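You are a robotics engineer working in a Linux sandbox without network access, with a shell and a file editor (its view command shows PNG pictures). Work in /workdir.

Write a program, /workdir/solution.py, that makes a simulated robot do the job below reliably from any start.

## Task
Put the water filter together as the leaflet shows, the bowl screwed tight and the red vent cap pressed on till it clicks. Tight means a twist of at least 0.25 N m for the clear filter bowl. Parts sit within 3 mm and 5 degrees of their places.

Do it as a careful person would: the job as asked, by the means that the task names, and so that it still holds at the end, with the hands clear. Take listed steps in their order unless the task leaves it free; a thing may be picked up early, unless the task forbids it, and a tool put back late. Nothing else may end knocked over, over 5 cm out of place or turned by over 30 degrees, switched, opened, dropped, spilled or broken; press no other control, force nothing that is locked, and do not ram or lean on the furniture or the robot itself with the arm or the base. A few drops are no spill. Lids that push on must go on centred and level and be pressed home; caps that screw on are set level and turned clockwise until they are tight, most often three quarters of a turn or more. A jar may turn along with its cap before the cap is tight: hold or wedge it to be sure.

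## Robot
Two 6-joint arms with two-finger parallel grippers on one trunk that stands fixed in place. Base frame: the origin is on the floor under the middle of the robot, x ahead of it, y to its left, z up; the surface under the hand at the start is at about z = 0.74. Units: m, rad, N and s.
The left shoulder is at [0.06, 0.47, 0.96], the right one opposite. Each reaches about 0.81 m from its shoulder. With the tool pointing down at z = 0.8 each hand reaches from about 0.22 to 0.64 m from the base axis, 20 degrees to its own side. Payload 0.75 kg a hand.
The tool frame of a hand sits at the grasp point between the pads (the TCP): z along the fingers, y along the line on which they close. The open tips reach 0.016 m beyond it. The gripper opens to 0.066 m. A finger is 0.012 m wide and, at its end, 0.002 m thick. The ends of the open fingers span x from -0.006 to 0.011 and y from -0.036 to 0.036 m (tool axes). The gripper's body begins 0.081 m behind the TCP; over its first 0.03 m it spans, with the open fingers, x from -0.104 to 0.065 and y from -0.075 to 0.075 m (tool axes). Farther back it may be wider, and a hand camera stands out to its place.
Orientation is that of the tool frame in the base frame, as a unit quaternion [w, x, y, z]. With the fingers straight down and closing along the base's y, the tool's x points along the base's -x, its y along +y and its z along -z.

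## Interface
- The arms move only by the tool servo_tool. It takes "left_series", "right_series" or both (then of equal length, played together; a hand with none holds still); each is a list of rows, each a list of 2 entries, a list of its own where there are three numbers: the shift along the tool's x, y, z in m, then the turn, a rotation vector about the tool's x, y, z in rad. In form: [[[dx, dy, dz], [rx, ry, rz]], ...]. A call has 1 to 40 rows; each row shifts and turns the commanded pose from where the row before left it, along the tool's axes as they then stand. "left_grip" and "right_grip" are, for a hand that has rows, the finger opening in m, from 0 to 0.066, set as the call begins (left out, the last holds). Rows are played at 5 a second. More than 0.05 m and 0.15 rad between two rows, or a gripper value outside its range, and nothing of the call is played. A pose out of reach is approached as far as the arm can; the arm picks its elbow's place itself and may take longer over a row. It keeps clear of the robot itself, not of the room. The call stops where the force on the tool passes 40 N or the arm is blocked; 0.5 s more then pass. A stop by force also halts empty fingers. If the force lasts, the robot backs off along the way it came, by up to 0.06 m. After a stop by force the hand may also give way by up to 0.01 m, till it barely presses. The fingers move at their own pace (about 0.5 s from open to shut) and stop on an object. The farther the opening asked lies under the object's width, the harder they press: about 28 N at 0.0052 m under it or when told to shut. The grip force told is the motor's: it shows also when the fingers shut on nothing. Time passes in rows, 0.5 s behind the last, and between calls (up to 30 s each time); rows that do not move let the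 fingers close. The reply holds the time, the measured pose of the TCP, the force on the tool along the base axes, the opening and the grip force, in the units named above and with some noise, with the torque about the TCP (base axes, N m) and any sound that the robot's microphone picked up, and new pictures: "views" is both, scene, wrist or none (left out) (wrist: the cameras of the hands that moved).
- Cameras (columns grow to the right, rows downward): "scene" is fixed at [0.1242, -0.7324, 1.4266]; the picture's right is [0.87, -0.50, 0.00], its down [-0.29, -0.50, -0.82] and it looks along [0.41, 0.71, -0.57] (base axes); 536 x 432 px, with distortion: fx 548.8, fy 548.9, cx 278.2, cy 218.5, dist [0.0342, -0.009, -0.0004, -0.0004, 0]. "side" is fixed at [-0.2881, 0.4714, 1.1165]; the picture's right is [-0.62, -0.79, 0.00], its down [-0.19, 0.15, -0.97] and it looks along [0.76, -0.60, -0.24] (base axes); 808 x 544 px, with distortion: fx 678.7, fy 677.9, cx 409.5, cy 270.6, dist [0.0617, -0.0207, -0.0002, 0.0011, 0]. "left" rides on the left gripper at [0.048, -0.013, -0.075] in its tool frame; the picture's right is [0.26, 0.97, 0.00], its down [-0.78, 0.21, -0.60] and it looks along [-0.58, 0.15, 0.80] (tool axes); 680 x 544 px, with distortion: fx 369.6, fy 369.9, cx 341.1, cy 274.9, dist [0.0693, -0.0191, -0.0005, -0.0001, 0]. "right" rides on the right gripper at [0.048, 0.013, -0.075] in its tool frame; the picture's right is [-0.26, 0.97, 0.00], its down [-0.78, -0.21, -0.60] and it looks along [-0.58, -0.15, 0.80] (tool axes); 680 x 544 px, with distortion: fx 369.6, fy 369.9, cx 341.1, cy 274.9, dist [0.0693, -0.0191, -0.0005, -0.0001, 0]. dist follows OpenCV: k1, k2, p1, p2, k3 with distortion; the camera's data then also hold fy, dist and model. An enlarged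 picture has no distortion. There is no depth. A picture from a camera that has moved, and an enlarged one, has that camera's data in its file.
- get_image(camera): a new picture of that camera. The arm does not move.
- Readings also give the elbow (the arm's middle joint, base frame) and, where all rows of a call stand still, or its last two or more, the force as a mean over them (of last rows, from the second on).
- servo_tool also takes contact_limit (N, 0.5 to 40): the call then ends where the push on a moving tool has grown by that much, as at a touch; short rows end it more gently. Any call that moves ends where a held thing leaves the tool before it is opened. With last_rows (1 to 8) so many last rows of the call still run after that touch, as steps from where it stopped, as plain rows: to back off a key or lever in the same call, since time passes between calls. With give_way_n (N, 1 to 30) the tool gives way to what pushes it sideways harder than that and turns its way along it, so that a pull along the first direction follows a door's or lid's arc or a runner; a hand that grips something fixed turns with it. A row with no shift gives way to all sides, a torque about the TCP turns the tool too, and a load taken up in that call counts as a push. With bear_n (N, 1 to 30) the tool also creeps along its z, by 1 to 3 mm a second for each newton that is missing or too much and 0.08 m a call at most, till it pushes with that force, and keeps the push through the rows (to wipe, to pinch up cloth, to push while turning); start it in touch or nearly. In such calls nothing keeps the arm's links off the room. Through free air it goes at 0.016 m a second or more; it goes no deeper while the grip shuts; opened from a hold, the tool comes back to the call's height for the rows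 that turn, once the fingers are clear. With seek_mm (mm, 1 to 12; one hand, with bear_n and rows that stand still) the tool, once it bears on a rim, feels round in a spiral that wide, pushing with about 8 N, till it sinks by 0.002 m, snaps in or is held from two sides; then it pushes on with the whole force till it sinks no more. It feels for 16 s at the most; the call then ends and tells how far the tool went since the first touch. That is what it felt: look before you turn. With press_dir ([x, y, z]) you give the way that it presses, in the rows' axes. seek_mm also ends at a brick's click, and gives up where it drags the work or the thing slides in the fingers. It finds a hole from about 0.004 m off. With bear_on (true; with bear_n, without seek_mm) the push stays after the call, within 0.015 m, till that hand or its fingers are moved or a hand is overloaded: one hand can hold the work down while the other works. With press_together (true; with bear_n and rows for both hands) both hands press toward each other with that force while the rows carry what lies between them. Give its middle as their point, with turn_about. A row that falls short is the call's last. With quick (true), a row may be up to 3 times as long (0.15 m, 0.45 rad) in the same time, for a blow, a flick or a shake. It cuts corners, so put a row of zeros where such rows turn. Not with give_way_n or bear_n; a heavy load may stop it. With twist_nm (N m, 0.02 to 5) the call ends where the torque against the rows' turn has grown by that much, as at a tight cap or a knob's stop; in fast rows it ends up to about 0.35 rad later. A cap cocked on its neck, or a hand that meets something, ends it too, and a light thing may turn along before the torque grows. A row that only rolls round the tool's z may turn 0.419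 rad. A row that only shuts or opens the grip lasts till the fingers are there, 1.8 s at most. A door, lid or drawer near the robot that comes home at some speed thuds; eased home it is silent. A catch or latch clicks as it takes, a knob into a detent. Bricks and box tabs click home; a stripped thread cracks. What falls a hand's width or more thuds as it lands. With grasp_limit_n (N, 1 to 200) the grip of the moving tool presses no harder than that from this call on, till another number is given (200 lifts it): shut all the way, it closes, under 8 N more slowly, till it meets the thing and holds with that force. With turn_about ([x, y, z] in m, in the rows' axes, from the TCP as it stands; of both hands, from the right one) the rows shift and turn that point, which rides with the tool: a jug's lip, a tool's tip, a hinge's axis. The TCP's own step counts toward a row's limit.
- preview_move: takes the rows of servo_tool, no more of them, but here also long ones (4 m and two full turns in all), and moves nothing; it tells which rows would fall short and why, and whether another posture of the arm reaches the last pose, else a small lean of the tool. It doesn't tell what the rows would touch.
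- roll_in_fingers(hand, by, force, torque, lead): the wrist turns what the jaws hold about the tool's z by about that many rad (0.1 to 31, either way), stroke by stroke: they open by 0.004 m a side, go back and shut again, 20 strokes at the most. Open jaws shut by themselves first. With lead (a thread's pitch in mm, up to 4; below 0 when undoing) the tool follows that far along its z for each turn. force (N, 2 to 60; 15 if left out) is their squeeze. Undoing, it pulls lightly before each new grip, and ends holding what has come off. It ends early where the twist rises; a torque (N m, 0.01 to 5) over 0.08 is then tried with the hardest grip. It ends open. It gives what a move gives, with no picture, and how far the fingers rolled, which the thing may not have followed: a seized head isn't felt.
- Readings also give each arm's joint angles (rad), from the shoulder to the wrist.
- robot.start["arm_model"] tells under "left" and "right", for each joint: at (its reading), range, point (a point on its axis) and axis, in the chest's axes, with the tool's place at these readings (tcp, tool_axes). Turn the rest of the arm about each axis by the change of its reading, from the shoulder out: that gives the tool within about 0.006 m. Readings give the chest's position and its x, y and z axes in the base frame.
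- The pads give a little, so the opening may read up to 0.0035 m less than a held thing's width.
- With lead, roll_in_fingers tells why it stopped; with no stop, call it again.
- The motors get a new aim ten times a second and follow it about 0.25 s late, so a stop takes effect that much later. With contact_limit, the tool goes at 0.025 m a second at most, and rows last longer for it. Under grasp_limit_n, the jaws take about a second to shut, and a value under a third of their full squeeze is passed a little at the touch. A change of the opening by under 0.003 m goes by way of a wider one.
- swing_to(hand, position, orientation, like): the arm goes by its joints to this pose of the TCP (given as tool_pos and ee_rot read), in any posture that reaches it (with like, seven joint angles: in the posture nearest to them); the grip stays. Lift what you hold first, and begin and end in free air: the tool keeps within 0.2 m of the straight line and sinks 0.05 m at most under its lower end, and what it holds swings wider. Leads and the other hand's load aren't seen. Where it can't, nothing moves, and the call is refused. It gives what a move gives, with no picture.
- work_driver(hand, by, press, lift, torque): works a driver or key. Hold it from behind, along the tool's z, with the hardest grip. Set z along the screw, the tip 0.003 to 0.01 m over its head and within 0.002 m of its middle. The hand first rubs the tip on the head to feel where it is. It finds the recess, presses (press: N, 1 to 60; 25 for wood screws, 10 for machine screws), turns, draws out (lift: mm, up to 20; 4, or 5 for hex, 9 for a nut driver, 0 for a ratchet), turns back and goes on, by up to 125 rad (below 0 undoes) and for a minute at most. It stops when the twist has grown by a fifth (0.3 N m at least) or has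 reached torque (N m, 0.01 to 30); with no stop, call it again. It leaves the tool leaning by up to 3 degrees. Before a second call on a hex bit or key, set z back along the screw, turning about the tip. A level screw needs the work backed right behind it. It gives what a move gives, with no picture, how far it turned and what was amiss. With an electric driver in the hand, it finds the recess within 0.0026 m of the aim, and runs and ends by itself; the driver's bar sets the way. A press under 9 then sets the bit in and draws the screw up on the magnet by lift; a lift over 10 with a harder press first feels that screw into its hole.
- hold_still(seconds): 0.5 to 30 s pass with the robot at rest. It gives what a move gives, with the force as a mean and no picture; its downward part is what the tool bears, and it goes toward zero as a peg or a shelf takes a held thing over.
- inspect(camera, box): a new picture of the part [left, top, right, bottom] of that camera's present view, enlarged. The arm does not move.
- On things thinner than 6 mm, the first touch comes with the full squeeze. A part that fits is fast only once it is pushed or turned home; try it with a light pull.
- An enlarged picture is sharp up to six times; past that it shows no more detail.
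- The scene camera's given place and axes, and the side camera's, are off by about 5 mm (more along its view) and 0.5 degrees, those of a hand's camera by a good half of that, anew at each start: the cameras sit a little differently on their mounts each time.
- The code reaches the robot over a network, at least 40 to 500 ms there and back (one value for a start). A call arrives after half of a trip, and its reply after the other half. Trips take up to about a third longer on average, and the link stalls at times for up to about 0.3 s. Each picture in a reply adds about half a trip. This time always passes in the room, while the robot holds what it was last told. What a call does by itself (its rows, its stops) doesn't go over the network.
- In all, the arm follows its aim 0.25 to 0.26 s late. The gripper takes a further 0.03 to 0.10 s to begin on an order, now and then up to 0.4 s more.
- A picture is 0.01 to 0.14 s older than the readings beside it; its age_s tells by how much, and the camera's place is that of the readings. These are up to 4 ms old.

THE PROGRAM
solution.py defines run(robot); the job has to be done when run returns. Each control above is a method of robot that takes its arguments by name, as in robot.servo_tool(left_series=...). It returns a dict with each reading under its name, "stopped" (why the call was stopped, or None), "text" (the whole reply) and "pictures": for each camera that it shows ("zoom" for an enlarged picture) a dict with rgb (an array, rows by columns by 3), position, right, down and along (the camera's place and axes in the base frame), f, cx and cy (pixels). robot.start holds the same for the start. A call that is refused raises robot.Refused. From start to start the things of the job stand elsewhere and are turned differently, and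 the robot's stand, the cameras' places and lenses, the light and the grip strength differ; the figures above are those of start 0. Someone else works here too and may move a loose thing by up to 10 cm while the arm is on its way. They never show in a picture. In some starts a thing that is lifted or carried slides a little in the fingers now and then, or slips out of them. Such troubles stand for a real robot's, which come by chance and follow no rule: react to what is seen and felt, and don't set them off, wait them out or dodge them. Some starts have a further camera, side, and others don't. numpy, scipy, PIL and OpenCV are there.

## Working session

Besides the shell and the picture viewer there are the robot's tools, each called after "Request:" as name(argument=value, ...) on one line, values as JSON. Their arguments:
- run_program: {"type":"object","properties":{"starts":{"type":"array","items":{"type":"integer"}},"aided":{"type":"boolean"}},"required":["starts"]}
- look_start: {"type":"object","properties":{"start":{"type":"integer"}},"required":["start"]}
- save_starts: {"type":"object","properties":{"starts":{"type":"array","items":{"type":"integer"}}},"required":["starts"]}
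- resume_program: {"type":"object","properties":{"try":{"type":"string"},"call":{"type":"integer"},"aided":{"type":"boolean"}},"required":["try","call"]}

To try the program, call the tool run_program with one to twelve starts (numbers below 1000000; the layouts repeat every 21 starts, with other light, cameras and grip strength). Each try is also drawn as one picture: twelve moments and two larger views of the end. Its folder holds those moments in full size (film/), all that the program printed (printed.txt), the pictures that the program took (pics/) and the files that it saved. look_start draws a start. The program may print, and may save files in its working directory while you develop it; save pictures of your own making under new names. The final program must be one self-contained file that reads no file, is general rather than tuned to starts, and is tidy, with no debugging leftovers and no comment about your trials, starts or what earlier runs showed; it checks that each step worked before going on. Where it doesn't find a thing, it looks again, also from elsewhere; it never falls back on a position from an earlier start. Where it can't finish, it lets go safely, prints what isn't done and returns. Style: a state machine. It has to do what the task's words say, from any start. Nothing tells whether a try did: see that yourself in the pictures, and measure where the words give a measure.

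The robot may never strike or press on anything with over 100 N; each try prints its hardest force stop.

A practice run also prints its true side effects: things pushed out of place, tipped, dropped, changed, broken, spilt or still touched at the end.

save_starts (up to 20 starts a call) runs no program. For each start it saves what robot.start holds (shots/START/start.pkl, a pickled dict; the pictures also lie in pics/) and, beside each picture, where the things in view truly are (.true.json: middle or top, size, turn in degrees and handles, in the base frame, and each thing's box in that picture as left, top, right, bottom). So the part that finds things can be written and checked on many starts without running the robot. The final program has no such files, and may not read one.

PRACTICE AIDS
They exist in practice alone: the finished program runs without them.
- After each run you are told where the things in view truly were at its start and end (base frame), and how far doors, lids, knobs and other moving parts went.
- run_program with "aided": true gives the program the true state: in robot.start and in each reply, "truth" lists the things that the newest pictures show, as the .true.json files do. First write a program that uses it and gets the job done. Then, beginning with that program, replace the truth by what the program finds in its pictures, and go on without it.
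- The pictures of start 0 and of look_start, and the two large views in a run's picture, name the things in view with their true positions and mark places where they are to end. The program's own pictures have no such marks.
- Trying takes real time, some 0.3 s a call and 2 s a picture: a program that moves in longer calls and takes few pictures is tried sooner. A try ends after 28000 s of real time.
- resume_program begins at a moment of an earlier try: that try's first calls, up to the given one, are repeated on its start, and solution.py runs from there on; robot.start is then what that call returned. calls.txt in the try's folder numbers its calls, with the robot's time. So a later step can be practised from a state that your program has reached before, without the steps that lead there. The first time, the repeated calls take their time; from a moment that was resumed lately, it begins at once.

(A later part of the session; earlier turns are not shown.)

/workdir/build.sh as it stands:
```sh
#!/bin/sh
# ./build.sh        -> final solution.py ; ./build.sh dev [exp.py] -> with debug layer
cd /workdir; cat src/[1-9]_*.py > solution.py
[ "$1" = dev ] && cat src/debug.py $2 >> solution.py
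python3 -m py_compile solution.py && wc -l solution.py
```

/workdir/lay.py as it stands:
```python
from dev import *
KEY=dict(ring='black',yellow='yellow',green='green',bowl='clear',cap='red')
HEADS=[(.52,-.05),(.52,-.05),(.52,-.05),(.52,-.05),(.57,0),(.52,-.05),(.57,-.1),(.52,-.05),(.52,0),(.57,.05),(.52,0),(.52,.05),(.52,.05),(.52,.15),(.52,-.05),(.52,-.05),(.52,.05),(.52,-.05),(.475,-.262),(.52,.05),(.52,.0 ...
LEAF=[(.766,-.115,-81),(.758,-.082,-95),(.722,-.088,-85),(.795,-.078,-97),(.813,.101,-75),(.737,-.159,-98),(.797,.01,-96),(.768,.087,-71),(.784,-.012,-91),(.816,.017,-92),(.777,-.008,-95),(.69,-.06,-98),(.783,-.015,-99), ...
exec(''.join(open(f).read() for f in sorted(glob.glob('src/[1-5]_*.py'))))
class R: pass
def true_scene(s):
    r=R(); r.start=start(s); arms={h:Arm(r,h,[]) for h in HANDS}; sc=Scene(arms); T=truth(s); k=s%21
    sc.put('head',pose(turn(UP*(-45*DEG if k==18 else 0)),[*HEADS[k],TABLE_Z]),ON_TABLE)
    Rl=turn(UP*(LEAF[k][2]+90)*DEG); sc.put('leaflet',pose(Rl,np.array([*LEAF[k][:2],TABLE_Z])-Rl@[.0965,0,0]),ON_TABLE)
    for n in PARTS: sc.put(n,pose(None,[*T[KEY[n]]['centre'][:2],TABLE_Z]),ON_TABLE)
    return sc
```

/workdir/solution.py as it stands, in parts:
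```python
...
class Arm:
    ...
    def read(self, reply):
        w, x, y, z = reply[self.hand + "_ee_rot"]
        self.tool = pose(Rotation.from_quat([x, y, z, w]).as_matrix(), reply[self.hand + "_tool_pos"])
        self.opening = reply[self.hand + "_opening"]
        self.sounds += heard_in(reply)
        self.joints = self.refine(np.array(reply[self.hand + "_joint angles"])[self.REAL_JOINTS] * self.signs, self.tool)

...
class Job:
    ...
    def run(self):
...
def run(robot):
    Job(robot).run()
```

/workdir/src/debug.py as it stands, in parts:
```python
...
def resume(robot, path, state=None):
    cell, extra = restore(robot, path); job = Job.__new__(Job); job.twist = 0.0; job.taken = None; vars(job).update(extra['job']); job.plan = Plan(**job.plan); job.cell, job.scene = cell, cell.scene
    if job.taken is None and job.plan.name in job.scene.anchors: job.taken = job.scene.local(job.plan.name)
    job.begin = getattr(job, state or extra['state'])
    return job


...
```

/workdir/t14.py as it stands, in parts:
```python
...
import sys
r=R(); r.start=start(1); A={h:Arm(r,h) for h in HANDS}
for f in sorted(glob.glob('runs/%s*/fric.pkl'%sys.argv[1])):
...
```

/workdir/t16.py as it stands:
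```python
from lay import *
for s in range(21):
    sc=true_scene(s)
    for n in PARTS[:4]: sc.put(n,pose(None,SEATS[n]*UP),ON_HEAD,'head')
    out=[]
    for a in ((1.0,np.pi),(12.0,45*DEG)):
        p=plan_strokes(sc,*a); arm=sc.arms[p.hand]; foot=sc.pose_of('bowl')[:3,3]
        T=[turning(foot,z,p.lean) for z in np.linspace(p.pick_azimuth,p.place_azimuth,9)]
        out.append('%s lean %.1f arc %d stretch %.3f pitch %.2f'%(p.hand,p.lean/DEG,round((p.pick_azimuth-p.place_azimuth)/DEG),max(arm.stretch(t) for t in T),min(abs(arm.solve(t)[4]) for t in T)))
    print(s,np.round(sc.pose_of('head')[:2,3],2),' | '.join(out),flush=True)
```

```bash
cd /workdir && cat src/5_room.py src/6_cell.py
```

```text
# ---------------------------------------------------------------- room to move

def span(x, y, z):
    """The corners of a box, from its ranges in mm."""
    return MM * np.array([[a, b, c] for a in x for b in y for c in z], float)


@lru_cache(maxsize=None)
def hand_pieces(hand, opening_mm):
    """The hand in its tool frame: two fingers, then rails, camera, bracket and body."""
    camera = -13 if hand == "left" else 13
    boxes = [((-26, 26), (-75, 75), (-104, -77)), ((36, 66), (camera - 16, camera + 16), (-100, -72)),
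             ((-106, -58), (-24, 24), (-150, -96)), ((-58, -30), (-14, 14), (-145, -112)),
             ((-34, 34), (-34, 34), (-228, -80))]
    return [Piece(finger(side, opening_mm * MM, True), "black") for side in (-1, 1)] + [Piece(span(*box)) for box in boxes]


@lru_cache(maxsize=None)
def skin(name):
    """Points all over the surface of a thing."""
    def wall(radius, low, high):
        return lathe([(radius, z) for z in np.linspace(low, high, 2 + int((high - low) / 9))], 8 + int(radius / 1.6))

    def grid(x, y, z):
        return MM * np.stack(np.meshgrid(x, y, z), -1).reshape(-1, 3)

    shape = SHAPES[name]
    if name == "leaflet":
        points = grid([0], np.linspace(-210, 210, 22), np.linspace(0, 265, 14))
        return points + points[:, 2:] * [LEAFLET_LEAN / shape.height, 0, 0]
    if name == "head":
        return np.vstack([grid(np.linspace(-37, 37, 13), np.linspace(-50, 50, 17), [14, 29]), wall(25, 38, 53),
                          wall(5, 53, 137), grid([-60, -50, 50, 60], [-11, 0, 11], [5]),
                          grid([-6, 0, 6], [-91, -82, -73, -64, -55, 55, 64, 73, 82, 91], [12, 23])])
    if name == "bowl":
        return np.vstack([wall(29.6, 0, 108), wall(16, 108, 108), wall(4, 112, 118)])
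    return wall(shape.radius / MM, 0, shape.height / MM)


PLATFORM_EDGE = np.array([[x, y, 0.83] for x in (0.14, 0.19) for y in np.arange(-0.34, 0.35, 0.03)])


def round_a_pipe(scene):
    """Whether the ring lies round one of the pipes that run from the head down into the table."""
    x, y, _ = apply(inverse(scene.pose_of("head")), scene.pose_of("ring")[:3, 3])
    return np.hypot(x, abs(y) - PIPE_FOOT) < 25 * MM


def gap_to(pieces, frame, points):
    """A lower bound on the distance from convex pieces at a pose to a set of points."""
    local = apply(inverse(frame), points[np.linalg.norm(points - frame[:3, 3], axis=1) < 0.28])
    if not len(local):
        return 0.05
    return min(float((local @ piece.planes[:, :3].T + piece.planes[:, 3]).max(1).min()) for piece in pieces)


def lowest(pieces, frame):
    return min(float(apply(frame, piece.points)[:, 2].min()) for piece in pieces)


def gap_to_line(first, last, points):
    share = np.clip((points - first) @ (last - first) / norm(last - first) ** 2, 0, 1)
    return float(np.linalg.norm(points - first - share[:, None] * (last - first), axis=1).min())


class Room:
    """What one hand has to keep clear of, with what it may be carrying."""

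    def __init__(self, scene, hand, opening, ignore=(), other_arm=True, floor=0.0):
        self.arm = scene.arms[hand]
        self.mishaps = [mishap[1:] for mishap in scene.mishaps if mishap[0] == hand]
        self.pieces = list(hand_pieces(hand, round(opening / MM)))
        clouds = [PLATFORM_EDGE]
        for name in set(scene.anchors) - set(ignore):
            if scene.parent(name) == hand:
                self.pieces.append(Piece(apply(scene.local(name), skin(name))))
            else:
                clouds.append(apply(scene.pose_of(name), skin(name)))
        self.points = np.vstack(clouds)
        self.above_floor = self.points[self.points[:, 2] > floor]
        self.other = next(arm for arm in scene.arms.values() if arm is not self.arm) if other_arm else None

    def clearance(self, tool):
        """How far the hand and forearm stay from things. Fingers and load may come down to the floor."""
        joints = self.arm.chain(self.arm.solve(tool))[1]
        body = self.pieces[2:7]
        gaps = [gap_to(self.pieces[:2] + self.pieces[7:], tool, self.above_floor),
                gap_to(body, tool, self.points), lowest(body, tool) - TABLE_Z,
                gap_to_line(joints[2], joints[3], self.points) - 0.04]
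        if self.other:
            other_tool, other_joints, _ = self.other.chain(self.other.joints)
            line = np.vstack([np.linspace(other_joints[2], other_joints[3], 8), np.linspace(other_joints[3], other_tool[:3, 3], 6)])
            gaps += [gap_to_line(joints[2], joints[3], line) - 0.11, gap_to_line(joints[3], tool[:3, 3], line) - 0.15]
        return min(gaps)


# ---------------------------------------------------------------- choosing a hold

@dataclass
class Hold:
    """How a part is taken: the point of the jaws that lies on its axis and how high up that is (mm),
    the leans to choose from (degrees), and the opening before and during the hold."""
    pad: tuple
    height: float
    leans: tuple
    opening: float
    width: float


ANY_LEAN = (30, 35, 25, 40, 45, 50, 20, 15)
HOLDS = {
    "ring": Hold((6.5, 27.6, 15.5), 0, (45, 50, 40), 0.018, 0.003),
    "yellow": Hold((3.0, 0, 4.0), 28, ANY_LEAN, WIDE_OPEN, 0.042),
    "green": Hold((3.0, 0, 4.0), 19, ANY_LEAN, WIDE_OPEN, 0.042),
    "bowl": Hold((3.0, 0, 4.0), 48, (35, 40, 45, 30, 50, 25), WIDE_OPEN, 0.0575),
    "cap": Hold((4.0, 0, 11.0), 11, ANY_LEAN, 0.04, 0.017),
}

# Heights of a part's foot over the head's base: at home, and where it passes the top of the assembly.
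SEATS = {"ring": BLOCK_TOP, "yellow": NECK_TOP, "green": NECK_TOP + 48 * MM, "bowl": 38.5 * MM, "cap": 146.9 * MM}
ENTRIES = {"ring": TUBE_TOP, "yellow": TUBE_TOP, "green": TUBE_TOP, "bowl": TUBE_TOP, "cap": 157 * MM}
THREAD_START, THREAD_PITCH = 47.5 * MM, 3 * MM
THREAD_LENGTH = 2 * np.pi * (THREAD_START - SEATS["bowl"]) / THREAD_PITCH
TIP_CLEARANCE = 3.0 * MM
FINGERTIP = MM * np.array([8.0, 0.0, 16.5])
PRESS_OPENINGS = {"ring": 0.053, "yellow": 0.028, "green": 0.028, "cap": 0.005}


def holding(name, foot, azimuth, lean, side):
    """The tool's pose when it holds a part that stands upright with its foot at a point."""
    hold = HOLDS[name]
    rotation = leaning(azimuth, lean)
    pad = rotation @ (MM * np.array(hold.pad) * [1, side, 1])
    below = pad[2] - (finger(1, 0, False) @ rotation[2]).min()
    return pose(rotation, foot + max(hold.height * MM, below + TIP_CLEARANCE) * UP - pad)


def pressing(name, foot, azimuth, lean):
    """The tool's pose with the fingertips on top of a part, on either side of its axis."""
    rotation = leaning(azimuth, lean)
    return pose(rotation, foot + SHAPES[name].height * UP - rotation @ FINGERTIP)


def turning(foot, azimuth, lean):
    """The tool's pose with the bowl deep between the fingers, for turning it."""
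    rotation = leaning(azimuth, lean)
    return pose(rotation, foot + 64 * MM * UP - rotation @ (MM * np.array([3.0, 0.0, -4.0])))


def sides_of(name):
    """The ring is taken by its wall, so that it stays round, and may then lie to either side."""
    return (1, -1) if HOLDS[name].pad[1] else (1,)


def backed(tool, distance, steep=False):
    """The tool drawn back along its fingers or, if steep, straight up."""
    return shifted(tool, distance * (UP if steep else -tool[:3, 2]))


def standing_off(name, tool, steep):
    """The pose from which a hand looks at a part before it comes down on it."""
    rise = TABLE_Z + SHAPES[name].height + 0.03 - tool[2, 3]
    return backed(tool, max(rise, 0.045) if steep else max(rise / -tool[2, 2], 0.06), steep)


def strain(arm, tool):
    """How awkward a pose is for an arm; infinite if it is out of reach."""
    joints = arm.solve(tool)
    stretch = arm.stretch(tool)
    if stretch > 0.985 or arm.margin(joints) < 0.08:
        return np.inf
    return 4 * ramp(stretch, 0.93, 0.985) ** 2 + 3 * ramp(-abs(joints[4]), -0.3, -0.1) + 0.2 * abs(joints[3])


def crowding(clearance):
    return np.inf if clearance < 0.5 * MM else 6 * ramp(-clearance, -0.016, -0.0005) ** 2


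def best_azimuth(room, poses_at, place):
    """The cost and azimuth of the easiest way to go through some poses. Ways that have failed before cost more."""
    reach = place - room.arm.shoulder
    best = np.inf, None
    for offset in sorted(np.arange(-105, 106, 7.5) * DEG, key=abs):
        azimuth = np.arctan2(reach[1], reach[0]) + offset
        poses = poses_at(azimuth)
        cost = 0.6 * abs(offset) + max(strain(room.arm, tool) for tool in poses)
        cost += sum(norm(where - place) < 0.02 and abs(wrap(way - azimuth)) < 12 * DEG for where, way in room.mishaps)
        if cost < best[0]:
            cost += crowding(min(room.clearance(tool) for tool in poses))
            best = min(best, (cost, azimuth), key=lambda option: option[0])
    return best


@dataclass
class Plan:
    """One carry of a part: to the head, or to a spot on the table."""
    cost: float
    name: str
    hand: str
    lean: float
    side: int
    pick_azimuth: float
    steep: bool
    place_azimuth: float
    spot: np.ndarray = None


NO_PLAN = Plan(np.inf, None, None, 0.0, 0, 0.0, False, 0.0)


def table_option(room, name, foot, lean, side):
    """The cost and azimuth of the easiest way to a part on the table, and whether that way is steep."""
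    def option(steep):
        def poses_at(azimuth):
            tool = holding(name, foot, azimuth, lean, side)
            return [tool, backed(tool, 0.015, steep), backed(tool, 0.035, steep), standing_off(name, tool, steep), backed(tool, 0.03, True)]

        cost, azimuth = best_azimuth(room, poses_at, foot)
        return cost + steep, azimuth, steep

    along = option(False)
    return along if along[0] < 2.5 or lean > 41 * DEG else min(along, option(True), key=lambda way: way[0])


def head_option(room, name, head, lean, side):
    def poses_at(azimuth):
        seated = holding(name, head + max(SEATS[name], NECK_TOP * (name == "ring")) * UP, azimuth, lean, side)
        return [seated, backed(seated, 0.04), holding(name, head + (ENTRIES[name] + 0.012) * UP, azimuth, lean, side)]

    return best_azimuth(room, poses_at, head)


def plan_direct(scene, name, foot):
    """The easiest way for one hand to take a part from a place on the table to the head."""
    plans = []
    head = scene.pose_of("head")[:3, 3]
    for hand in HANDS:
        room = Room(scene, hand, HOLDS[name].opening, [name], other_arm=False)
        floor = head[2] + (TUBE_TOP if name == "ring" else max(SEATS[name], NECK_TOP)) + 3 * MM
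        over_head = Room(scene, hand, HOLDS[name].opening, [name], other_arm=False, floor=floor)
        for (rank, lean), side in product(enumerate(np.array(HOLDS[name].leans) * DEG), sides_of(name)):
            place_cost, place_azimuth = head_option(over_head, name, head, lean, side)
            if place_cost < np.inf:
                pick_cost, *pick = table_option(room, name, foot, lean, side)
                plans.append(Plan(0.2 * rank + pick_cost + 1.5 * place_cost, name, hand, lean, side, *pick, place_azimuth))
    return min([NO_PLAN] + plans, key=lambda plan: plan.cost)


def free_spots(scene, name):
    """A few open places on the table that both hands reach, the most open first."""
    places = table_grid(0.02, (0.32, 0.47, -0.2, 0.21))
    others = np.vstack([apply(scene.pose_of(other), skin(other))[::3] for other in scene.anchors if other != name])
    openness = np.linalg.norm(places[:, None, :2] - others[:, :2], axis=2).min(1) - SHAPES[name].radius
    score = np.minimum(openness, 0.07) - 0.1 * np.linalg.norm(places[:, :2] - [0.39, 0.0], axis=1)
    spots = []
    while len(spots) < 4 and openness[score.argmax()] > 0.025 and score.max() > -1:
        spots.append(places[score.argmax()])
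        score[np.linalg.norm(places - spots[-1], axis=1) < 0.07] = -1
    return spots


def table_holds(scene, name):
    """Every way to take a part off the table: the room, lean and side, with the table option for these."""
    foot = scene.pose_of(name)[:3, 3]
    holds = []
    for hand in HANDS:
        room = Room(scene, hand, HOLDS[name].opening, [name], other_arm=False)
        for lean, side in product(np.arange(65 if name == "bowl" else 50, 19, -5) * DEG, sides_of(name)):
            holds.append((room, lean, side, *table_option(room, name, foot, lean, side)))
    return sorted(holds, key=lambda hold: hold[3])


def plan_relay(scene, name):
    """The easiest way to take a part to a free spot on the table, from which it can go on to the head."""
    best = NO_PLAN
    holds = table_holds(scene, name)
    for spot in free_spots(scene, name):
        onward = plan_direct(scene, name, spot).cost
        for room, lean, side, pick_cost, *pick in holds:
            if onward + pick_cost < best.cost:
                place_cost, place_azimuth, _ = table_option(room, name, spot, lean, side)
                plan = Plan(onward + pick_cost + place_cost, name, room.arm.hand, lean, side, *pick, place_azimuth, spot)
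                best = min(best, plan, key=lambda option: option.cost)
    return best


def plan_carry(scene, name):
    """Plan to take a part to the head or, where that is awkward, first to a better spot."""
    direct = plan_direct(scene, name, scene.pose_of(name)[:3, 3])
    relay = plan_relay(scene, name) if direct.cost > 5 else NO_PLAN
    return relay if relay.cost + 3 < direct.cost else direct


def plan_next(scene, to_do):
    """Plan the next part's carry. First move a later part that it would shut in, or that is in its way."""
    name = to_do[0]
    later = [other for other in to_do[1:] if other in scene.anchors]

    def near(first, second):
        return norm((scene.pose_of(first) - scene.pose_of(second))[:2, 3]) < 0.18

    afterward = scene.copy()
    afterward.put(name, pose(None, SEATS[name] * UP), ON_HEAD, "head")
    for other in later:
        if near(other, "head") and table_holds(afterward, other)[0][3] > table_holds(scene, other)[0][3] + 2.5:
            relay = plan_relay(scene, other)
            if relay.cost < np.inf:
                return relay
    plan = plan_carry(scene, name)
    for other in later:
        if plan.cost > 7 and (near(other, name) or near(other, "head")):
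            without = scene.copy()
            without.forget(other)
            if plan_carry(without, name).cost < plan.cost - 3:
                relay = plan_relay(scene, other)
                if relay.cost < plan.cost + 2:
                    return relay
    return plan


def plan_press(scene, name):
    """The easiest way to press down a part that is on the head."""
    head = scene.pose_of("head")[:3, 3]
    floor = head[2] + max(SEATS[name] + SHAPES[name].height, NECK_TOP) + 3 * MM
    plans = []
    for hand in HANDS:
        room = Room(scene, hand, PRESS_OPENINGS[name], [name], other_arm=False, floor=floor)
        for rank, lean in enumerate(np.array(ANY_LEAN) * DEG):
            feet = head + SEATS[name] * UP, scene.pose_of(name)[:3, 3] + 0.02 * UP
            cost, azimuth = best_azimuth(room, lambda azimuth: [pressing(name, foot, azimuth, lean) for foot in feet], head)
            plans.append(Plan(cost + 0.2 * rank, name, hand, lean, 1, azimuth, True, azimuth))
    return min([NO_PLAN] + plans, key=lambda plan: plan.cost)


def plan_strokes(scene, lean_cost, longest):
    """The easiest long stroke round the bowl on its neck. The more upright the hand, the more twist its grip passes on."""
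    foot = scene.pose_of("bowl")[:3, 3]
    best = NO_PLAN
    for hand in HANDS:
        room = Room(scene, hand, WIDE_OPEN, PARTS[:4], other_arm=False)
        reach = foot - room.arm.shoulder
        azimuths = np.arctan2(reach[1], reach[0]) + np.arange(40, -41, -5) * DEG
        for lean in np.arange(15, 56, 2.5) * DEG:
            tools = [turning(foot, azimuth, lean) for azimuth in azimuths]
            costs = np.array([strain(room.arm, tool) + crowding(room.clearance(tool)) for tool in tools])
            for first, last in combinations(range(len(tools)), 2):
                angle = azimuths[first] - azimuths[last]
                cost = (1 + 0.6 * costs[first:last + 1].max() + lean_cost * lean) / min(angle, longest)
                plan = Plan(cost, "bowl", hand, lean, 1, azimuths[first], False, azimuths[last])
                best = min(best, plan, key=lambda option: option.cost)
    return best


# ---------------------------------------------------------------- looking and moving

class Trouble(Exception):
    """A step did not go as expected."""


class Cell:
    """The robot at its table: it looks, moves, and keeps the scene up to date."""

    def __init__(self, robot):
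        self.robot = robot
        self.sounds = []
        self.arms = {hand: Arm(robot, hand, self.sounds) for hand in HANDS}
        self.scene = Scene(self.arms)
        self.casts = {}
        self.first_views = [self.view(camera, picture) for camera, picture in robot.start["pictures"].items()]
        for view in self.first_views:
            if view.camera in HANDS:
                self.scene.observe_fingers(view)

    def view(self, camera, picture):
        arm = self.arms.get(camera)
        view = View(camera, picture, arm and arm.joints, self.casts.get(camera))
        self.casts[camera] = view.cast
        if arm:
            arm.note_camera(view)
        return view

    def look(self, camera):
        if camera in HANDS:
            reply = self.arms[camera].play([self.arms[camera].command], views="wrist")
        else:
            reply = self.robot.get_image(camera=camera)
            self.sounds += heard_in(reply)
        return self.view(camera, reply["pictures"][camera])

    def close_up(self, camera, points):
        """An enlarged view of some points in the room, if they are in the camera's picture."""
        view = copy.copy(next(view for view in self.first_views if view.camera == camera))
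        if camera in HANDS:
            view.joints, view.read_pose = self.arms[camera].joints, self.arms[camera].tool @ self.arms[camera].camera
        pixels = view.pixels(apply(inverse(self.scene.camera_pose(view)), points))
        if not view.contains(pixels).all():
            return None
        half = view.size / 2 * np.clip((np.ptp(pixels, axis=0) / view.size).max() + 0.04, 1 / 6, 1)
        middle = np.clip((pixels.min(0) + pixels.max(0)) / 2, half, view.size - half)
        box = [int(edge) for edge in np.concatenate([middle - half, middle + half])]
        reply = self.robot.inspect(camera=camera, box=box)
        self.sounds += heard_in(reply)
        closer = View(camera, reply["pictures"]["zoom"], view.joints, view.cast)
        closer.white = view.white
        return closer

    def look_all(self):
        return [self.look(camera) for camera in self.casts]

    def move(self, hand, *goals, step=0.012, **options):
        """Take the tool straight through some true poses."""
        arm = self.arms[hand]
        path = [arm.joints]
        for goal in goals:
            path += path[-1:] + arm.path(path[-1], self.scene.reading_for(hand, goal, path[-1]), step)
        return arm.follow(path[2:], **options)

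    def miss(self, hand, goal, point=(0.0, 0.0, 0.0)):
        """How far a point of the tool is from where it should be; height counts half."""
        tool = self.scene.pose_of(hand)
        shift = (apply(tool, np.array(point)) - apply(goal, np.array(point))) * [1, 1, 0.5]
        return max(norm(shift), 0.03 * norm(turn_vector(tool[:3, :3].T @ goal[:3, :3])))

    def move_freely(self, hand, goal, **options):
        """Take the tool straight to a true pose, where nothing should hold it back."""
        if self.move(hand, goal, **options)["stopped"] or self.miss(hand, goal) > 0.008:
            raise Trouble("the %s hand is held back" % hand)

    def settle(self, hand, goal, tolerance, point=(0.0, 0.0, 0.0), tries=5):
        """Take the tool to a true pose in free air. Small corrections need a run-up from above."""
        arm = self.arms[hand]
        if not arm.synced:
            arm.sync()
        for _ in range(tries):
            miss = self.miss(hand, goal, point)
            if miss < tolerance:
                return
            aim = shifted(goal, arm.bias)
            run_up = [shifted(aim, 7 * MM * UP)] if miss < 4 * MM else []
            if self.move(hand, *run_up, aim, step=np.clip(miss / 5, 0.003, 0.012))["stopped"]:
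                raise Trouble("the %s hand was stopped on its way" % hand)
            error = apply(goal, np.array(point)) - apply(self.scene.pose_of(hand), np.array(point))
            arm.bias = np.clip(arm.bias + 0.5 * error, -5 * MM, 5 * MM)
        if self.miss(hand, goal, point) > tolerance + 2 * MM:
            raise Trouble("the %s hand does not come to its place" % hand)

    def routes(self, hand, goal):
        """Lists of poses by way of which the tool might go to a goal, the shortest first."""
        arm = self.arms[hand]
        start = self.scene.pose_of(hand)

        def raised(tool, height, back=0.0):
            inward = unit((arm.shoulder - tool[:3, 3]) * [1, 1, 0])
            tool = shifted(tool, max(height - tool[2, 3], 0.0) * UP + back * inward)
            while arm.stretch(tool) > 0.975:
                tool = shifted(tool, 0.004 * inward)
            return tool

        yield [goal]
        for back in (0.0, 0.06, 0.13):
            for height in (0.80, 0.85, 0.90, 0.94, 0.99, 1.04):
                first, last = raised(start, height, back), raised(goal, height, back)
                yield [first, goal]
                yield [last, goal]
                yield [first, last, goal]

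    def travel(self, hand, goal, opening=None):
        """Take the tool to a true pose by a way that keeps clear of everything."""
        arm = self.arms[hand]
        if not arm.synced:
            arm.sync()
        room = Room(self.scene, hand, max(arm.opening, opening or 0.0))
        ends = [(tool[:3, 3], room.clearance(tool)) for tool in (self.scene.pose_of(hand), goal)]
        best = -np.inf, None
        for route in self.routes(hand, goal):
            path, worst = [arm.joints], 0.0
            for target in route:
                path += arm.path(path[-1], self.scene.reading_for(hand, target, path[-1]), 0.015)
            for joints in path[1:-1]:
                tool = self.scene.tool_at(hand, joints)
                wanted = min([0.025] + [gap - MM + 0.2 * norm(tool[:3, 3] - place) for place, gap in ends])
                worst = min(worst, room.clearance(tool) - wanted, 0.99 - arm.stretch(arm.chain(joints)[0]))
                if worst < best[0]:
                    break
            best = max(best, (worst, route), key=lambda option: option[0])
            if worst == 0.0:
                break
        if best[0] < -0.02:
            raise Trouble("there is no free way for the %s hand" % hand)
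        reply = self.move(hand, *best[1], step=0.03, **({} if opening is None else {hand + "_grip": opening}))
        arm.bias = np.zeros(3)
        if reply["stopped"] or self.miss(hand, goal) > 0.03:
            raise Trouble("the %s hand was stopped on its way" % hand)

    def sweep(self, hand, goals, **options):
        """Take the tool through close true poses without a pause."""
        arm = self.arms[hand]
        path = [arm.joints]
        for goal in goals:
            path.append(self.scene.reading_for(hand, goal, path[-1]))
        return arm.follow(path[1:], **options)

    def park(self, hand):
        """Take a hand out of the way, to where its camera sees the table and, once it is found, the head."""
        side = self.arms[hand].side
        place = np.array([0.33, side * 0.33, 1.0])
        rotation = leaning(-side * 35 * DEG, 10 * DEG)
        if "head" in self.scene.anchors:
            head = self.scene.pose_of("head")[:3, 3]
            place -= max(0.24 - norm((head - place)[:2]), 0.0) * unit((head - place) * [1, 1, 0])
            rotation = leaning(np.arctan2(*(head - place)[1::-1]), 20 * DEG)
        away = inverse(pose(rotation, place)) @ self.scene.pose_of(hand)
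        if norm(away[:3, 3]) > 0.03 or norm(turn_vector(away[:3, :3])) > 5 * DEG:
            self.travel(hand, pose(rotation, place), WIDE_OPEN)
```

```bash
cd /workdir && sed -i 's/Arm(r,h)/Arm(r,h,[])/' lay.py && OMP_NUM_THREADS=1 timeout 500 python3 t16.py; cat src/debug.py; cat e11.py; cat v.sh
```

```text
0 [ 0.52 -0.05] right lean 25.0 arc 80 stretch 0.936 pitch 0.79 | right lean 17.5 arc 45 stretch 0.952 pitch 1.05
1 [ 0.52 -0.05] right lean 25.0 arc 80 stretch 0.936 pitch 0.79 | right lean 17.5 arc 45 stretch 0.952 pitch 1.05
2 [ 0.52 -0.05] right lean 25.0 arc 80 stretch 0.936 pitch 0.80 | right lean 17.5 arc 45 stretch 0.952 pitch 1.05
3 [ 0.52 -0.05] right lean 25.0 arc 80 stretch 0.936 pitch 0.79 | right lean 17.5 arc 45 stretch 0.952 pitch 1.05
4 [0.57 0.  ] right lean 50.0 arc 70 stretch 0.955 pitch 0.26 | right lean 40.0 arc 45 stretch 0.966 pitch 0.59
5 [ 0.52 -0.05] right lean 25.0 arc 80 stretch 0.936 pitch 0.80 | right lean 17.5 arc 45 stretch 0.952 pitch 1.05
6 [ 0.57 -0.1 ] right lean 30.0 arc 80 stretch 0.929 pitch 0.66 | right lean 20.0 arc 45 stretch 0.952 pitch 0.99
7 [ 0.52 -0.05] right lean 25.0 arc 80 stretch 0.936 pitch 0.80 | right lean 17.5 arc 45 stretch 0.952 pitch 1.05
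8 [0.52 0.  ] left lean 42.5 arc 80 stretch 0.932 pitch 0.37 | left lean 27.5 arc 45 stretch 0.961 pitch 0.86
9 [0.57 0.05] left lean 42.5 arc 80 stretch 0.937 pitch 0.38 | left lean 30.0 arc 45 stretch 0.954 pitch 0.78
10 [0.52 0.  ] right lean 42.5 arc 80 stretch 0.933 pitch 0.37 | right lean 27.5 arc 45 stretch 0.961 pitch 0.86
11 [0.52 0.05] left lean 25.0 arc 80 stretch 0.936 pitch 0.79 | left lean 17.5 arc 45 stretch 0.952 pitch 1.05
12 [0.52 0.05] left lean 25.0 arc 80 stretch 0.936 pitch 0.80 | left lean 17.5 arc 45 stretch 0.952 pitch 1.05
13 [0.52 0.15] left lean 15.0 arc 80 stretch 0.874 pitch 0.90 | left lean 15.0 arc 45 stretch 0.862 pitch 0.90
14 [ 0.52 -0.05] right lean 25.0 arc 80 stretch 0.936 pitch 0.79 | right lean 17.5 arc 45 stretch 0.952 pitch 1.05
15 [ 0.52 -0.05] right lean 25.0 arc 80 stretch 0.936 pitch 0.79 | right lean 17.5 arc 45 stretch 0.952 pitch 1.05
16 [0.52 0.05] left lean 25.0 arc 80 stretch 0.936 pitch 0.80 | left lean 17.5 arc 45 stretch 0.952 pitch 1.05
17 [ 0.52 -0.05] right lean 25.0 arc 80 stretch 0.936 pitch 0.79 | right lean 17.5 arc 45 stretch 0.952 pitch 1.05
18 [ 0.48 -0.26] right lean 15.0 arc 80 stretch 0.718 pitch 0.67 | right lean 15.0 arc 45 stretch 0.706 pitch 0.67
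19 [0.52 0.05] left lean 25.0 arc 80 stretch 0.936 pitch 0.79 | left lean 17.5 arc 45 stretch 0.952 pitch 1.05
20 [0.52 0.05] left lean 25.0 arc 80 stretch 0.936 pitch 0.79 | left lean 17.5 arc 45 stretch 0.952 pitch 1.05


# ================================================================ DEV LAYER
import pickle, time
np.set_printoptions(precision=4, suppress=True, linewidth=200)
DBG = dict(n=0, robot=None, calls=0, clock=0, truth={}, draw=True, log=[])
TKEY = dict(ring='black', yellow='yellow', green='green', bowl='clear', cap='red')


_print = print


def say(*a):
    with open('log.txt', 'a') as f: _print('[%3d %5.1f]' % (DBG['calls'], DBG['clock']), *a, file=f)


def print(*a):
    say('PRINT', *a)
    if not str(a[0]).startswith('Fitted'): _print('[%d]' % DBG['calls'], *a, flush=True)


class Spy:
    def __init__(self, robot):
        self._r = robot; self.start = robot.start; self.Refused = robot.Refused; self._note(robot.start)

    def _note(self, reply):
        DBG['clock'] = reply.get('clock', DBG['clock'])
        for t in reply.get('truth') or []:
            if isinstance(t, dict): DBG['truth'][t['name'].split()[0]] = dict(t, call=DBG['calls'])

    def __getattr__(self, name):
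        f = getattr(self._r, name)
        def call(**kw):
            r = f(**kw); DBG['calls'] += 1; self._note(r); DBG['last'] = r
            extra = [l for l in r['text'].split('\n') if not l.startswith(('clock', 'left_', 'right_', 'chest', 'truth', 'left joints allow', 'right joints allow', 'stops so far'))]
            if name not in ('get_image', 'inspect') and (r['stopped'] or any(extra)): say('   !!', name, [l[:110] for l in extra])
            return r
        return call


_read = Arm.read


def read(self, reply):
    _read(self, reply); self.squeeze = reply[self.hand + "_grip_force"]; self.force = np.array(reply[self.hand + "_force"]); self.torque = np.array(reply[self.hand + "_wrist_torque"])


Arm.read = read
_recognise = Scene.recognise


def recognise(self, views, name, *a):
    DBG['quiet'] = True; t = time.process_time()
    try: ok = _recognise(self, views, name, *a)
    finally: DBG['quiet'] = False
    say('   recognise', name, ok, 'cpu %.1f' % (time.process_time() - t))
    for v in views: self.copy().observe(v, name)
    return ok


Scene.recognise = recognise
_measure, _accept, _observe = Scene.measure, Scene.accept, Scene.observe


def dbg_draw(scene, view, name, pieces, before, ok, text):
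    im = view.rgb.astype(np.uint8)[:, :, ::-1].copy()
    pieces = pieces or (BOWL_ON_HEAD if (name, scene.parent(name)) == ('bowl', 'head') else SHAPES[name].pieces)
    others, masks = ([], []) if name in HANDS else (scene.surroundings(view, name), scene.finger_masks(view))
    pts = []
    for frame, col in ((before, (0, 160, 255)), (scene.relative(view, name, scene.state), (0, 255, 0) if ok else (0, 0, 255))):
        for o in trace(view, pieces, frame, others, masks):
            for p in o.pixels[::2]: cv2.circle(im, (int(p[0] * 8), int(p[1] * 8)), 6, col, -1, cv2.LINE_AA, 3); pts.append(p)
    if not pts: return
    if view.camera in HANDS: im = im[::-1, ::-1].copy()
    cv2.putText(im, text, (4, 16), 0, .5, (255, 255, 255), 3); cv2.putText(im, text, (4, 16), 0, .5, (0, 0, 0), 1)
    DBG['n'] += 1
    cv2.imwrite('d%03d_%03d_%s_%s.jpg' % (DBG['calls'], DBG['n'], view.camera, name), im, [1, 85])


def observe(self, view, name, *a, **kw):
    before = self.relative(view, name, self.state); got = []
    def spy(s, *b, **k):
        r = _measure(s, *b, **k); got.append(r); return r
    Scene.measure = spy
    try: ok = _observe(self, view, name, *a, **kw)
    finally: Scene.measure = _measure
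    if got and got[0] and not DBG.get('quiet'):
        f = got[0][0]
        text = '%s %s%s %s sup %.2f n %d sur %.1f d(mm) %s rot %.1f' % (name, view.camera, '*' if not view.dist.any() else '', 'ok' if ok else 'NO', f.support, f.count, f.surprise, np.round(f.change[3:] / MM, 1), norm(f.change[:2]) / DEG)
        say('     obs', text)
        if DBG['draw']: dbg_draw(self, view, name, kw.get('pieces') or (a[0] if len(a) > 0 else None), before, ok, text)
    return ok


Scene.observe = observe


def report(cell, name):
    P = cell.scene.pose_of(name); c = apply(P, np.array([0, 0, SHAPES[name].height / 2])); t = DBG['truth'].get(TKEY.get(name))
    s = '%s est %s tilt %.1f' % (name, np.round(c / MM, 1), tilt_of(P) / DEG)
    if 'head' in cell.scene.anchors and name != 'head': s += ' foot-head %s' % np.round((P[:3, 3] - cell.scene.pose_of('head')[:3, 3]) / MM, 1)
    if t: s += ' | true(%d) %s tilt %s yaw %s' % (t['call'], np.round(np.array(t['centre']) / MM), t['tilt'], t['yaw'])
    say('  >>', s)


_move = Cell.move


def move(self, hand, *goals, **kw):
    r = _move(self, hand, *goals, **kw); goal = goals[-1]; T = self.scene.pose_of(hand); arm = self.arms[hand]
    say('   mv', hand, 'to', np.round(goal[:3, 3] / MM), 'err', np.round((T[:3, 3] - goal[:3, 3]) / MM, 1), 'deg', np.round(turn_vector(T[:3, :3] @ goal[:3, :3].T) / DEG, 1),
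        'b', np.round(arm.bias / MM, 1), 'F', np.round(arm.force).astype(int), 'M', np.round(arm.torque, 2), 'op %.1f/%.0f' % (arm.opening / MM, arm.squeeze))
    return r


Cell.move = move
_travel = Cell.travel


def travel(self, hand, goal, *a, **kw):
    t = time.process_time(); r = _travel(self, hand, goal, *a, **kw); T = self.scene.pose_of(hand); arm = self.arms[hand]
    say('   travel', hand, 'q', np.round(arm.joints, 2), 'op %.1f' % (arm.opening / MM), 'cpu %.1f' % (time.process_time() - t))
    return r


Cell.travel = travel
_push = Arm.push


def push(self, force, **kw):
    before = self.tool; r = _push(self, force, **kw)
    if force: say('   push', force, 'moved', np.round((self.tool - before)[:3, 3] / MM, 1), 'deg', np.round(turn_vector(self.tool[:3, :3] @ before[:3, :3].T) / DEG, 1), 'F', self.force, 'M', self.torque)
    return r


Arm.push = push
_fit_outline = fit_outline


def measure(self, view, name, pieces=None, *a, **kw):
    r = _measure0(self, view, name, pieces, *a, **kw)
    if r and name not in HANDS and not pieces:
        DBG['log'].append(('fit', DBG['calls'], view.camera, float(view.rgb[::3, ::3].sum(dtype=float)), view.cast, name, self.relative(view, name, self.state), r[2],
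                           {o: self.relative(view, o, self.state) for o in self.anchors if o != name}, self.finger_masks(view), r[0].support, r[0].change))
    return r


_measure0 = _measure; _measure = Scene.measure = measure
_run = globals().get('run')


def _state(n):
    f = getattr(Job, n)
    def g(self, *a, **k):
        p = self.plan; t = time.process_time()
        if n in STATES:
            say('STATE', n, p.name, p.hand, ('cost %.1f lean %d side %d az %d %d spot %s' % (p.cost, round(p.lean / DEG), p.side, p.pick_azimuth / DEG, p.place_azimuth / DEG, p.spot)) if n == 'approach' else '')
            keep(self.cell, '%03d_%s' % (DBG['calls'], n), job={k: vars(v) if isinstance(v, Plan) else v for k, v in vars(self).items() if k not in ('cell', 'scene', 'begin')}, state=n)
        try: r = f(self, *a, **k)
        except Trouble as e:
            if n in STATES: say('TROUBLE in', n, e)
            raise
        if n in ('see_load', 'seen_at', 'approach', 'review') and p.name in self.scene.anchors: report(self.cell, p.name)
        if n == 'take_in':
            for o in self.to_do:
                if o in self.scene.anchors: report(self.cell, o)
            say('missing', r, 'cpu %.1f' % (time.process_time() - t))
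        if n == 'turn_bowl': say('turned', round(self.turned / DEG, 1), 'short %.1f twist %.2f' % (r / DEG, r / self.arm.give()), 'M', self.arm.torque, 'F', self.arm.force, 'op %.1f' % (self.arm.opening / MM))
        if n == 'reach_round_bowl': p = self.plan; say('strokes', p.hand, 'lean', round(p.lean / DEG, 1), 'az', round(p.pick_azimuth / DEG), round(p.place_azimuth / DEG), 'q', np.round(self.arm.joints, 2))
        if n == 'choose': say('cpu %.1f' % (time.process_time() - t))
        return r
    g.__name__ = n; setattr(Job, n, g)


import re as _re
_JOB_SRC = open('/workdir/src/7_job.py').read()
STATES = [n for n, f in vars(Job).items() if callable(f) and n not in ('run', '__init__') and (_re.search(r'return [^\n]*self\.%s\b(?!\()|: self\.%s\b(?!\()|, self\.%s\)|= self\.%s\b(?!\()' % (n, n, n, n), _JOB_SRC) or n in ('begin', 'give_up'))]
for _n in STATES + ['see_load', 'seen_at', 'take_in', 'turn_bowl', 'reach_round_bowl']: _state(_n)


def resume(robot, path, state=None):
    cell, extra = restore(robot, path); job = Job.__new__(Job); job.twist = 0.0; job.taken = None; vars(job).update(extra['job']); job.plan = Plan(**job.plan); job.cell, job.scene = cell, cell.scene
    if job.taken is None and job.plan.name in job.scene.anchors: job.taken = job.scene.local(job.plan.name)
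    job.begin = getattr(job, state or extra['state'])
    return job


def keep(cell, tag, **extra):
    d = dict(scene={k: v for k, v in vars(cell.scene).items() if k not in ('arms', 'shaken_view')}, casts=cell.casts, first=[{k: v for k, v in vars(w).items() if k not in ('rgb', 'maps')} for w in cell.first_views], arms={h: {k: v for k, v in vars(a).items() if k != 'robot'} for h, a in cell.arms.items()},
             extra={k: vars(v) if isinstance(v, Plan) else v for k, v in extra.items()}, calls=DBG['calls'])
    pickle.dump(d, open('keep_%s.pkl' % tag, 'wb'))


def restore(robot, path):
    d = pickle.load(open(path, 'rb')); cell = Cell.__new__(Cell); cell.robot = robot; cell.casts = d['casts']; cell.arms = {}; cell.sounds = d['arms']['left']['sounds']
    for h in HANDS: a = cell.arms[h] = Arm.__new__(Arm); vars(a).update(d['arms'][h]); a.robot = robot; a.sounds = cell.sounds
    cell.scene = Scene.__new__(Scene); cell.scene.mishaps = []; vars(cell.scene).update(d['scene']); cell.scene.arms = cell.arms; DBG['calls'] = d['calls']; cell.scene.shaken_view = None
    cell.first_views = [View.__new__(View) for w in d['first']]
    for v, w in zip(cell.first_views, d['first']): vars(v).update(w)
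    return cell, d['extra']


def run(robot):
    try: (globals().get('experiment') or _run)(Spy(robot))
    finally: pickle.dump(DBG['log'], open('log.pkl', 'wb'))

def experiment(robot):
    resume(robot, '/workdir/runs/028_start9/keep_035_recover.pkl').run()
#!/bin/sh
# ./v.sh RUN [from to] : brief log, or the full one between two calls
f=$(ls -d /workdir/runs/$1* | tail -1)/log.txt
if [ -n "$2" ]; then awk -v a=$2 -v b=$3 '{ if (match($0,/^\[ *[0-9]+/)) n=substr($0,2,RLENGTH-1)+0; if (n>=a && n<=b) print }' $f | cut -c1-190
else grep -E "STATE (approach|fit|screw|search|set_down|recover|give|review)|TROUBLE|!!|push|prove_tight M|Not done|Traceback|Error" $f | cut -c1-170; fi
```

```bash
cd /workdir && ls runs/031_start9/keep* && cat > e20.py <<'E'
def experiment(robot):
    resume(robot, '/workdir/runs/031_start9/keep_191_screw.pkl').run()
E
./build.sh dev e20.py && python3 -c "import ast;ast.parse(open('solution.py').read())"
```

```text
runs/031_start9/keep_035_recover.pkl
runs/031_start9/keep_039_review.pkl
runs/031_start9/keep_043_survey.pkl
runs/031_start9/keep_043_tick_off.pkl
runs/031_start9/keep_047_approach.pkl
runs/031_start9/keep_047_choose.pkl
runs/031_start9/keep_052_lift.pkl
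runs/031_start9/keep_055_carry.pkl
runs/031_start9/keep_060_fit_cartridge.pkl
runs/031_start9/keep_069_check.pkl
runs/031_start9/keep_071_survey.pkl
runs/031_start9/keep_071_tick_off.pkl
runs/031_start9/keep_075_approach.pkl
runs/031_start9/keep_075_choose.pkl
runs/031_start9/keep_080_lift.pkl
runs/031_start9/keep_083_carry.pkl
runs/031_start9/keep_091_fit_cartridge.pkl
runs/031_start9/keep_103_check.pkl
runs/031_start9/keep_105_survey.pkl
runs/031_start9/keep_105_tick_off.pkl
runs/031_start9/keep_109_approach.pkl
runs/031_start9/keep_109_choose.pkl
runs/031_start9/keep_119_lift.pkl
runs/031_start9/keep_122_carry.pkl
runs/031_start9/keep_127_fit_bowl.pkl
runs/031_start9/keep_141_put_back.pkl
runs/031_start9/keep_141_recover.pkl
runs/031_start9/keep_142_set_down.pkl
runs/031_start9/keep_150_survey.pkl
runs/031_start9/keep_154_approach.pkl
runs/031_start9/keep_154_choose.pkl
runs/031_start9/keep_164_lift.pkl
runs/031_start9/keep_167_carry.pkl
runs/031_start9/keep_172_fit_bowl.pkl
runs/031_start9/keep_191_screw.pkl
runs/031_start9/keep_194_stroke.pkl
runs/031_start9/keep_198_stroke.pkl
runs/031_start9/keep_202_stroke.pkl
runs/031_start9/keep_206_stroke.pkl
runs/031_start9/keep_210_stroke.pkl
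runs/031_start9/keep_214_stroke.pkl
runs/031_start9/keep_218_stroke.pkl
runs/031_start9/keep_222_stroke.pkl
runs/031_start9/keep_226_stroke.pkl
runs/031_start9/keep_230_stroke.pkl
runs/031_start9/keep_234_stroke.pkl
runs/031_start9/keep_238_stroke.pkl
runs/031_start9/keep_242_stroke.pkl
runs/031_start9/keep_246_stroke.pkl
runs/031_start9/keep_250_prove_tight.pkl
runs/031_start9/keep_250_stroke.pkl
runs/031_start9/keep_254_prove_tight.pkl
runs/031_start9/keep_254_stroke.pkl
runs/031_start9/keep_258_prove_tight.pkl
runs/031_start9/keep_258_stroke.pkl
runs/031_start9/keep_265_check.pkl
runs/031_start9/keep_267_survey.pkl
runs/031_start9/keep_267_tick_off.pkl
runs/031_start9/keep_271_approach.pkl
runs/031_start9/keep_271_choose.pkl
runs/031_start9/keep_277_lift.pkl
runs/031_start9/keep_280_carry.pkl
runs/031_start9/keep_285_fit_cap.pkl
runs/031_start9/keep_299_check.pkl
runs/031_start9/keep_301_finish.pkl
runs/031_start9/keep_301_tick_off.pkl
2249 solution.py
```

Request:
resume_program(try="031_start9", call=191, aided=true)

```text
start 9: the program ran to its end; ended at 740 s after 120 calls; force stops 0; side effects: none; picture: runs/035_start9/film.png
truly, at the start (base frame, m): black seal ring middle [0.466, 0.27, 0.744], turned 147.0 degrees; yellow softener cartridge middle [0.463, -0.109, 0.764], turned -14.0 degrees; green carbon cartridge middle [0.489, 0.137, 0.756], turned -143.0 degrees; clear filter bowl middle [0.557, -0.158, 0.799], turned 166.0 degrees; red vent cap middle [0.639, 0.316, 0.748], turned 33.0 degrees
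truly, at the end (base frame, m): black seal ring middle [0.57, 0.05, 0.774], turned 115.0 degrees; yellow softener cartridge middle [0.57, 0.05, 0.817], turned 3.0 degrees; green carbon cartridge middle [0.57, 0.05, 0.857], turned -159.0 degrees; clear filter bowl middle [0.57, 0.05, 0.838], turned -134.0 degrees; red vent cap middle [0.57, 0.05, 0.896], turned 6.0 degrees
[311] The filter is put together.
```

```bash
cd /workdir && ./v.sh 035 190 280 | grep -v "obs\|mv " | cut -c1-200
```

```text
[191 417.2] STATE screw bowl left 
[192 419.8]    travel left q [-0.67  0.55  1.44 -0.08  0.42  0.03] op 65.9 cpu 0.0
[194 424.2] strokes left lean 40.0 az 0 -80 q [-0.67  0.8   1.18 -0.08  0.42  0.03]
[197 434.1] turned 79.8 short 0.2 twist 0.03 M [ 0.09  0.21 -0.2 ] F [ 5.8 -3.1  1.1] op 57.3
[201 447.9] turned 159.8 short 0.0 twist 0.00 M [ 0.02  0.21 -0.16] F [-1.5  2.2  0.2] op 57.4
[205 461.4] turned 240.0 short -0.2 twist -0.04 M [-0.21 -0.21  0.15] F [-7.7  3.3 -1.1] op 56.6
[209 474.6] turned 319.5 short 0.5 twist 0.09 M [-0.26 -0.12  0.19] F [-5.7  2.  -2.3] op 57.3
[213 487.6] turned 399.4 short 0.1 twist 0.02 M [-0.19 -0.12  0.18] F [-8.5  6.1 -0.2] op 57.3
[217 500.6] turned 479.3 short 0.1 twist 0.02 M [ 0.12 -0.1   0.19] F [ 3.2 -2.2 -0.4] op 57.3
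[221 515.5] turned 558.7 short 0.6 twist 0.11 M [ 0.22  0.32 -0.21] F [13.8 -7.1  0.1] op 57.4
[225 530.0] turned 638.6 short 0.1 twist 0.01 M [ 0.06  0.24 -0.2 ] F [ 5.1 -1.6  0.5] op 57.3
[229 544.0] turned 718.1 short 0.5 twist 0.09 M [ 0.16  0.14 -0.03] F [ 5.8 -4.3 -1.1] op 57.3
[233 557.6] turned 798.1 short -0.0 twist -0.00 M [-0.09  0.01  0.06] F [ 0.7 -0.5 -0.8] op 56.8
[237 571.7] turned 878.2 short -0.0 twist -0.01 M [ 0.17  0.2  -0.12] F [15.9 -8.8 -0.3] op 57.3
[241 585.7] turned 958.3 short -0.1 twist -0.02 M [-0.19 -0.33  0.25] F [-8.7  4.3 -2.2] op 57.4
[245 600.5] turned 1038.3 short 0.0 twist 0.00 M [ 0.28  0.32 -0.25] F [17.4 -7.6  3. ] op 57.3
[249 612.5] turned 1068.2 short -0.2 twist -0.03 M [ 0.09 -0.27  0.  ] F [-7.7  6.1  1. ] op 57.3
[250 614.3] STATE tighten bowl left 
[251 619.6] strokes left lean 27.5 az -15 -60 q [-0.68  0.92  0.89 -0.04  0.81 -0.05]
[254 626.0] turned 1071.7 short 0.5 twist 0.08 M [-0.48 -0.23 -0.08] F [-2.8  2.8 -2.5] op 57.8
[255 627.8] turned 1075.4 short 0.7 twist 0.12 M [-0.39 -0.45  0.1 ] F [-9.9  8.3 -4.4] op 57.4
[256 629.6] turned 1079.2 short 1.0 twist 0.17 M [-0.34 -0.05  0.1 ] F [-8.1  7.5 -1.6] op 57.4
[257 631.4] turned 1082.8 short 1.4 twist 0.23 M [ 0.09 -0.13  0.4 ] F [ 4.2 -5.2  0.7] op 57.4
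[258 633.2] turned 1086.9 short 1.3 twist 0.22 M [-0.43 -0.28  0.26] F [-14.8  11.7  -1.3] op 57.4
[259 635.0] turned 1090.2 short 2.0 twist 0.34 M [-0.42 -0.26  0.33] F [-9.3  6.7 -3.6] op 57.4
[260 636.8] turned 1094.9 short 1.2 twist 0.21 M [-0.39  0.12  0.15] F [10.4 -7.2 -3.1] op 57.4
[261 638.6] turned 1098.6 short 1.6 twist 0.27 M [0.04 0.28 0.25] F [ 20.6 -15.2  -1.7] op 57.4
[262 640.5] turned 1102.2 short 2.0 twist 0.34 M [-0.08 -0.47  0.57] F [-5.7  1.7 -2.8] op 57.1
[263 642.2] turned 1105.6 short 2.6 twist 0.45 M [-0.11  0.42  0.39] F [ 16.6 -13.4  -0.7] op 57.1
[267 649.7] STATE check bowl left 
[269 650.7]   >> bowl est [562.7  49.2 837.8] tilt 0.0 foot-head [-0.   0.  38.5] | true(269) [570.  50. 838.] tilt 0 yaw -134.0
[269 650.7] STATE tick_off bowl left 
[269 650.7] PRINT Fitted: clear filter bowl.
[269 650.7] STATE survey None None 
[273 654.8]   >> cap est [632.1 314.4 748.5] tilt 0.0 foot-head [ 69.4 265.2  -0.1] | true(273) [639. 316. 748.] tilt 0 yaw 33.0
[273 654.8] missing [] cpu 0.4
[273 654.8] STATE choose None None 
[273 654.8] cpu 0.5
[273 654.8] STATE approach cap left cost 0.4 lean 30 side 1 az -15 -39 spot None
[274 660.7]    travel left q [-0.24  0.63  1.59 -0.08  0.37  0.03] op 40.0 cpu 0.5
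```

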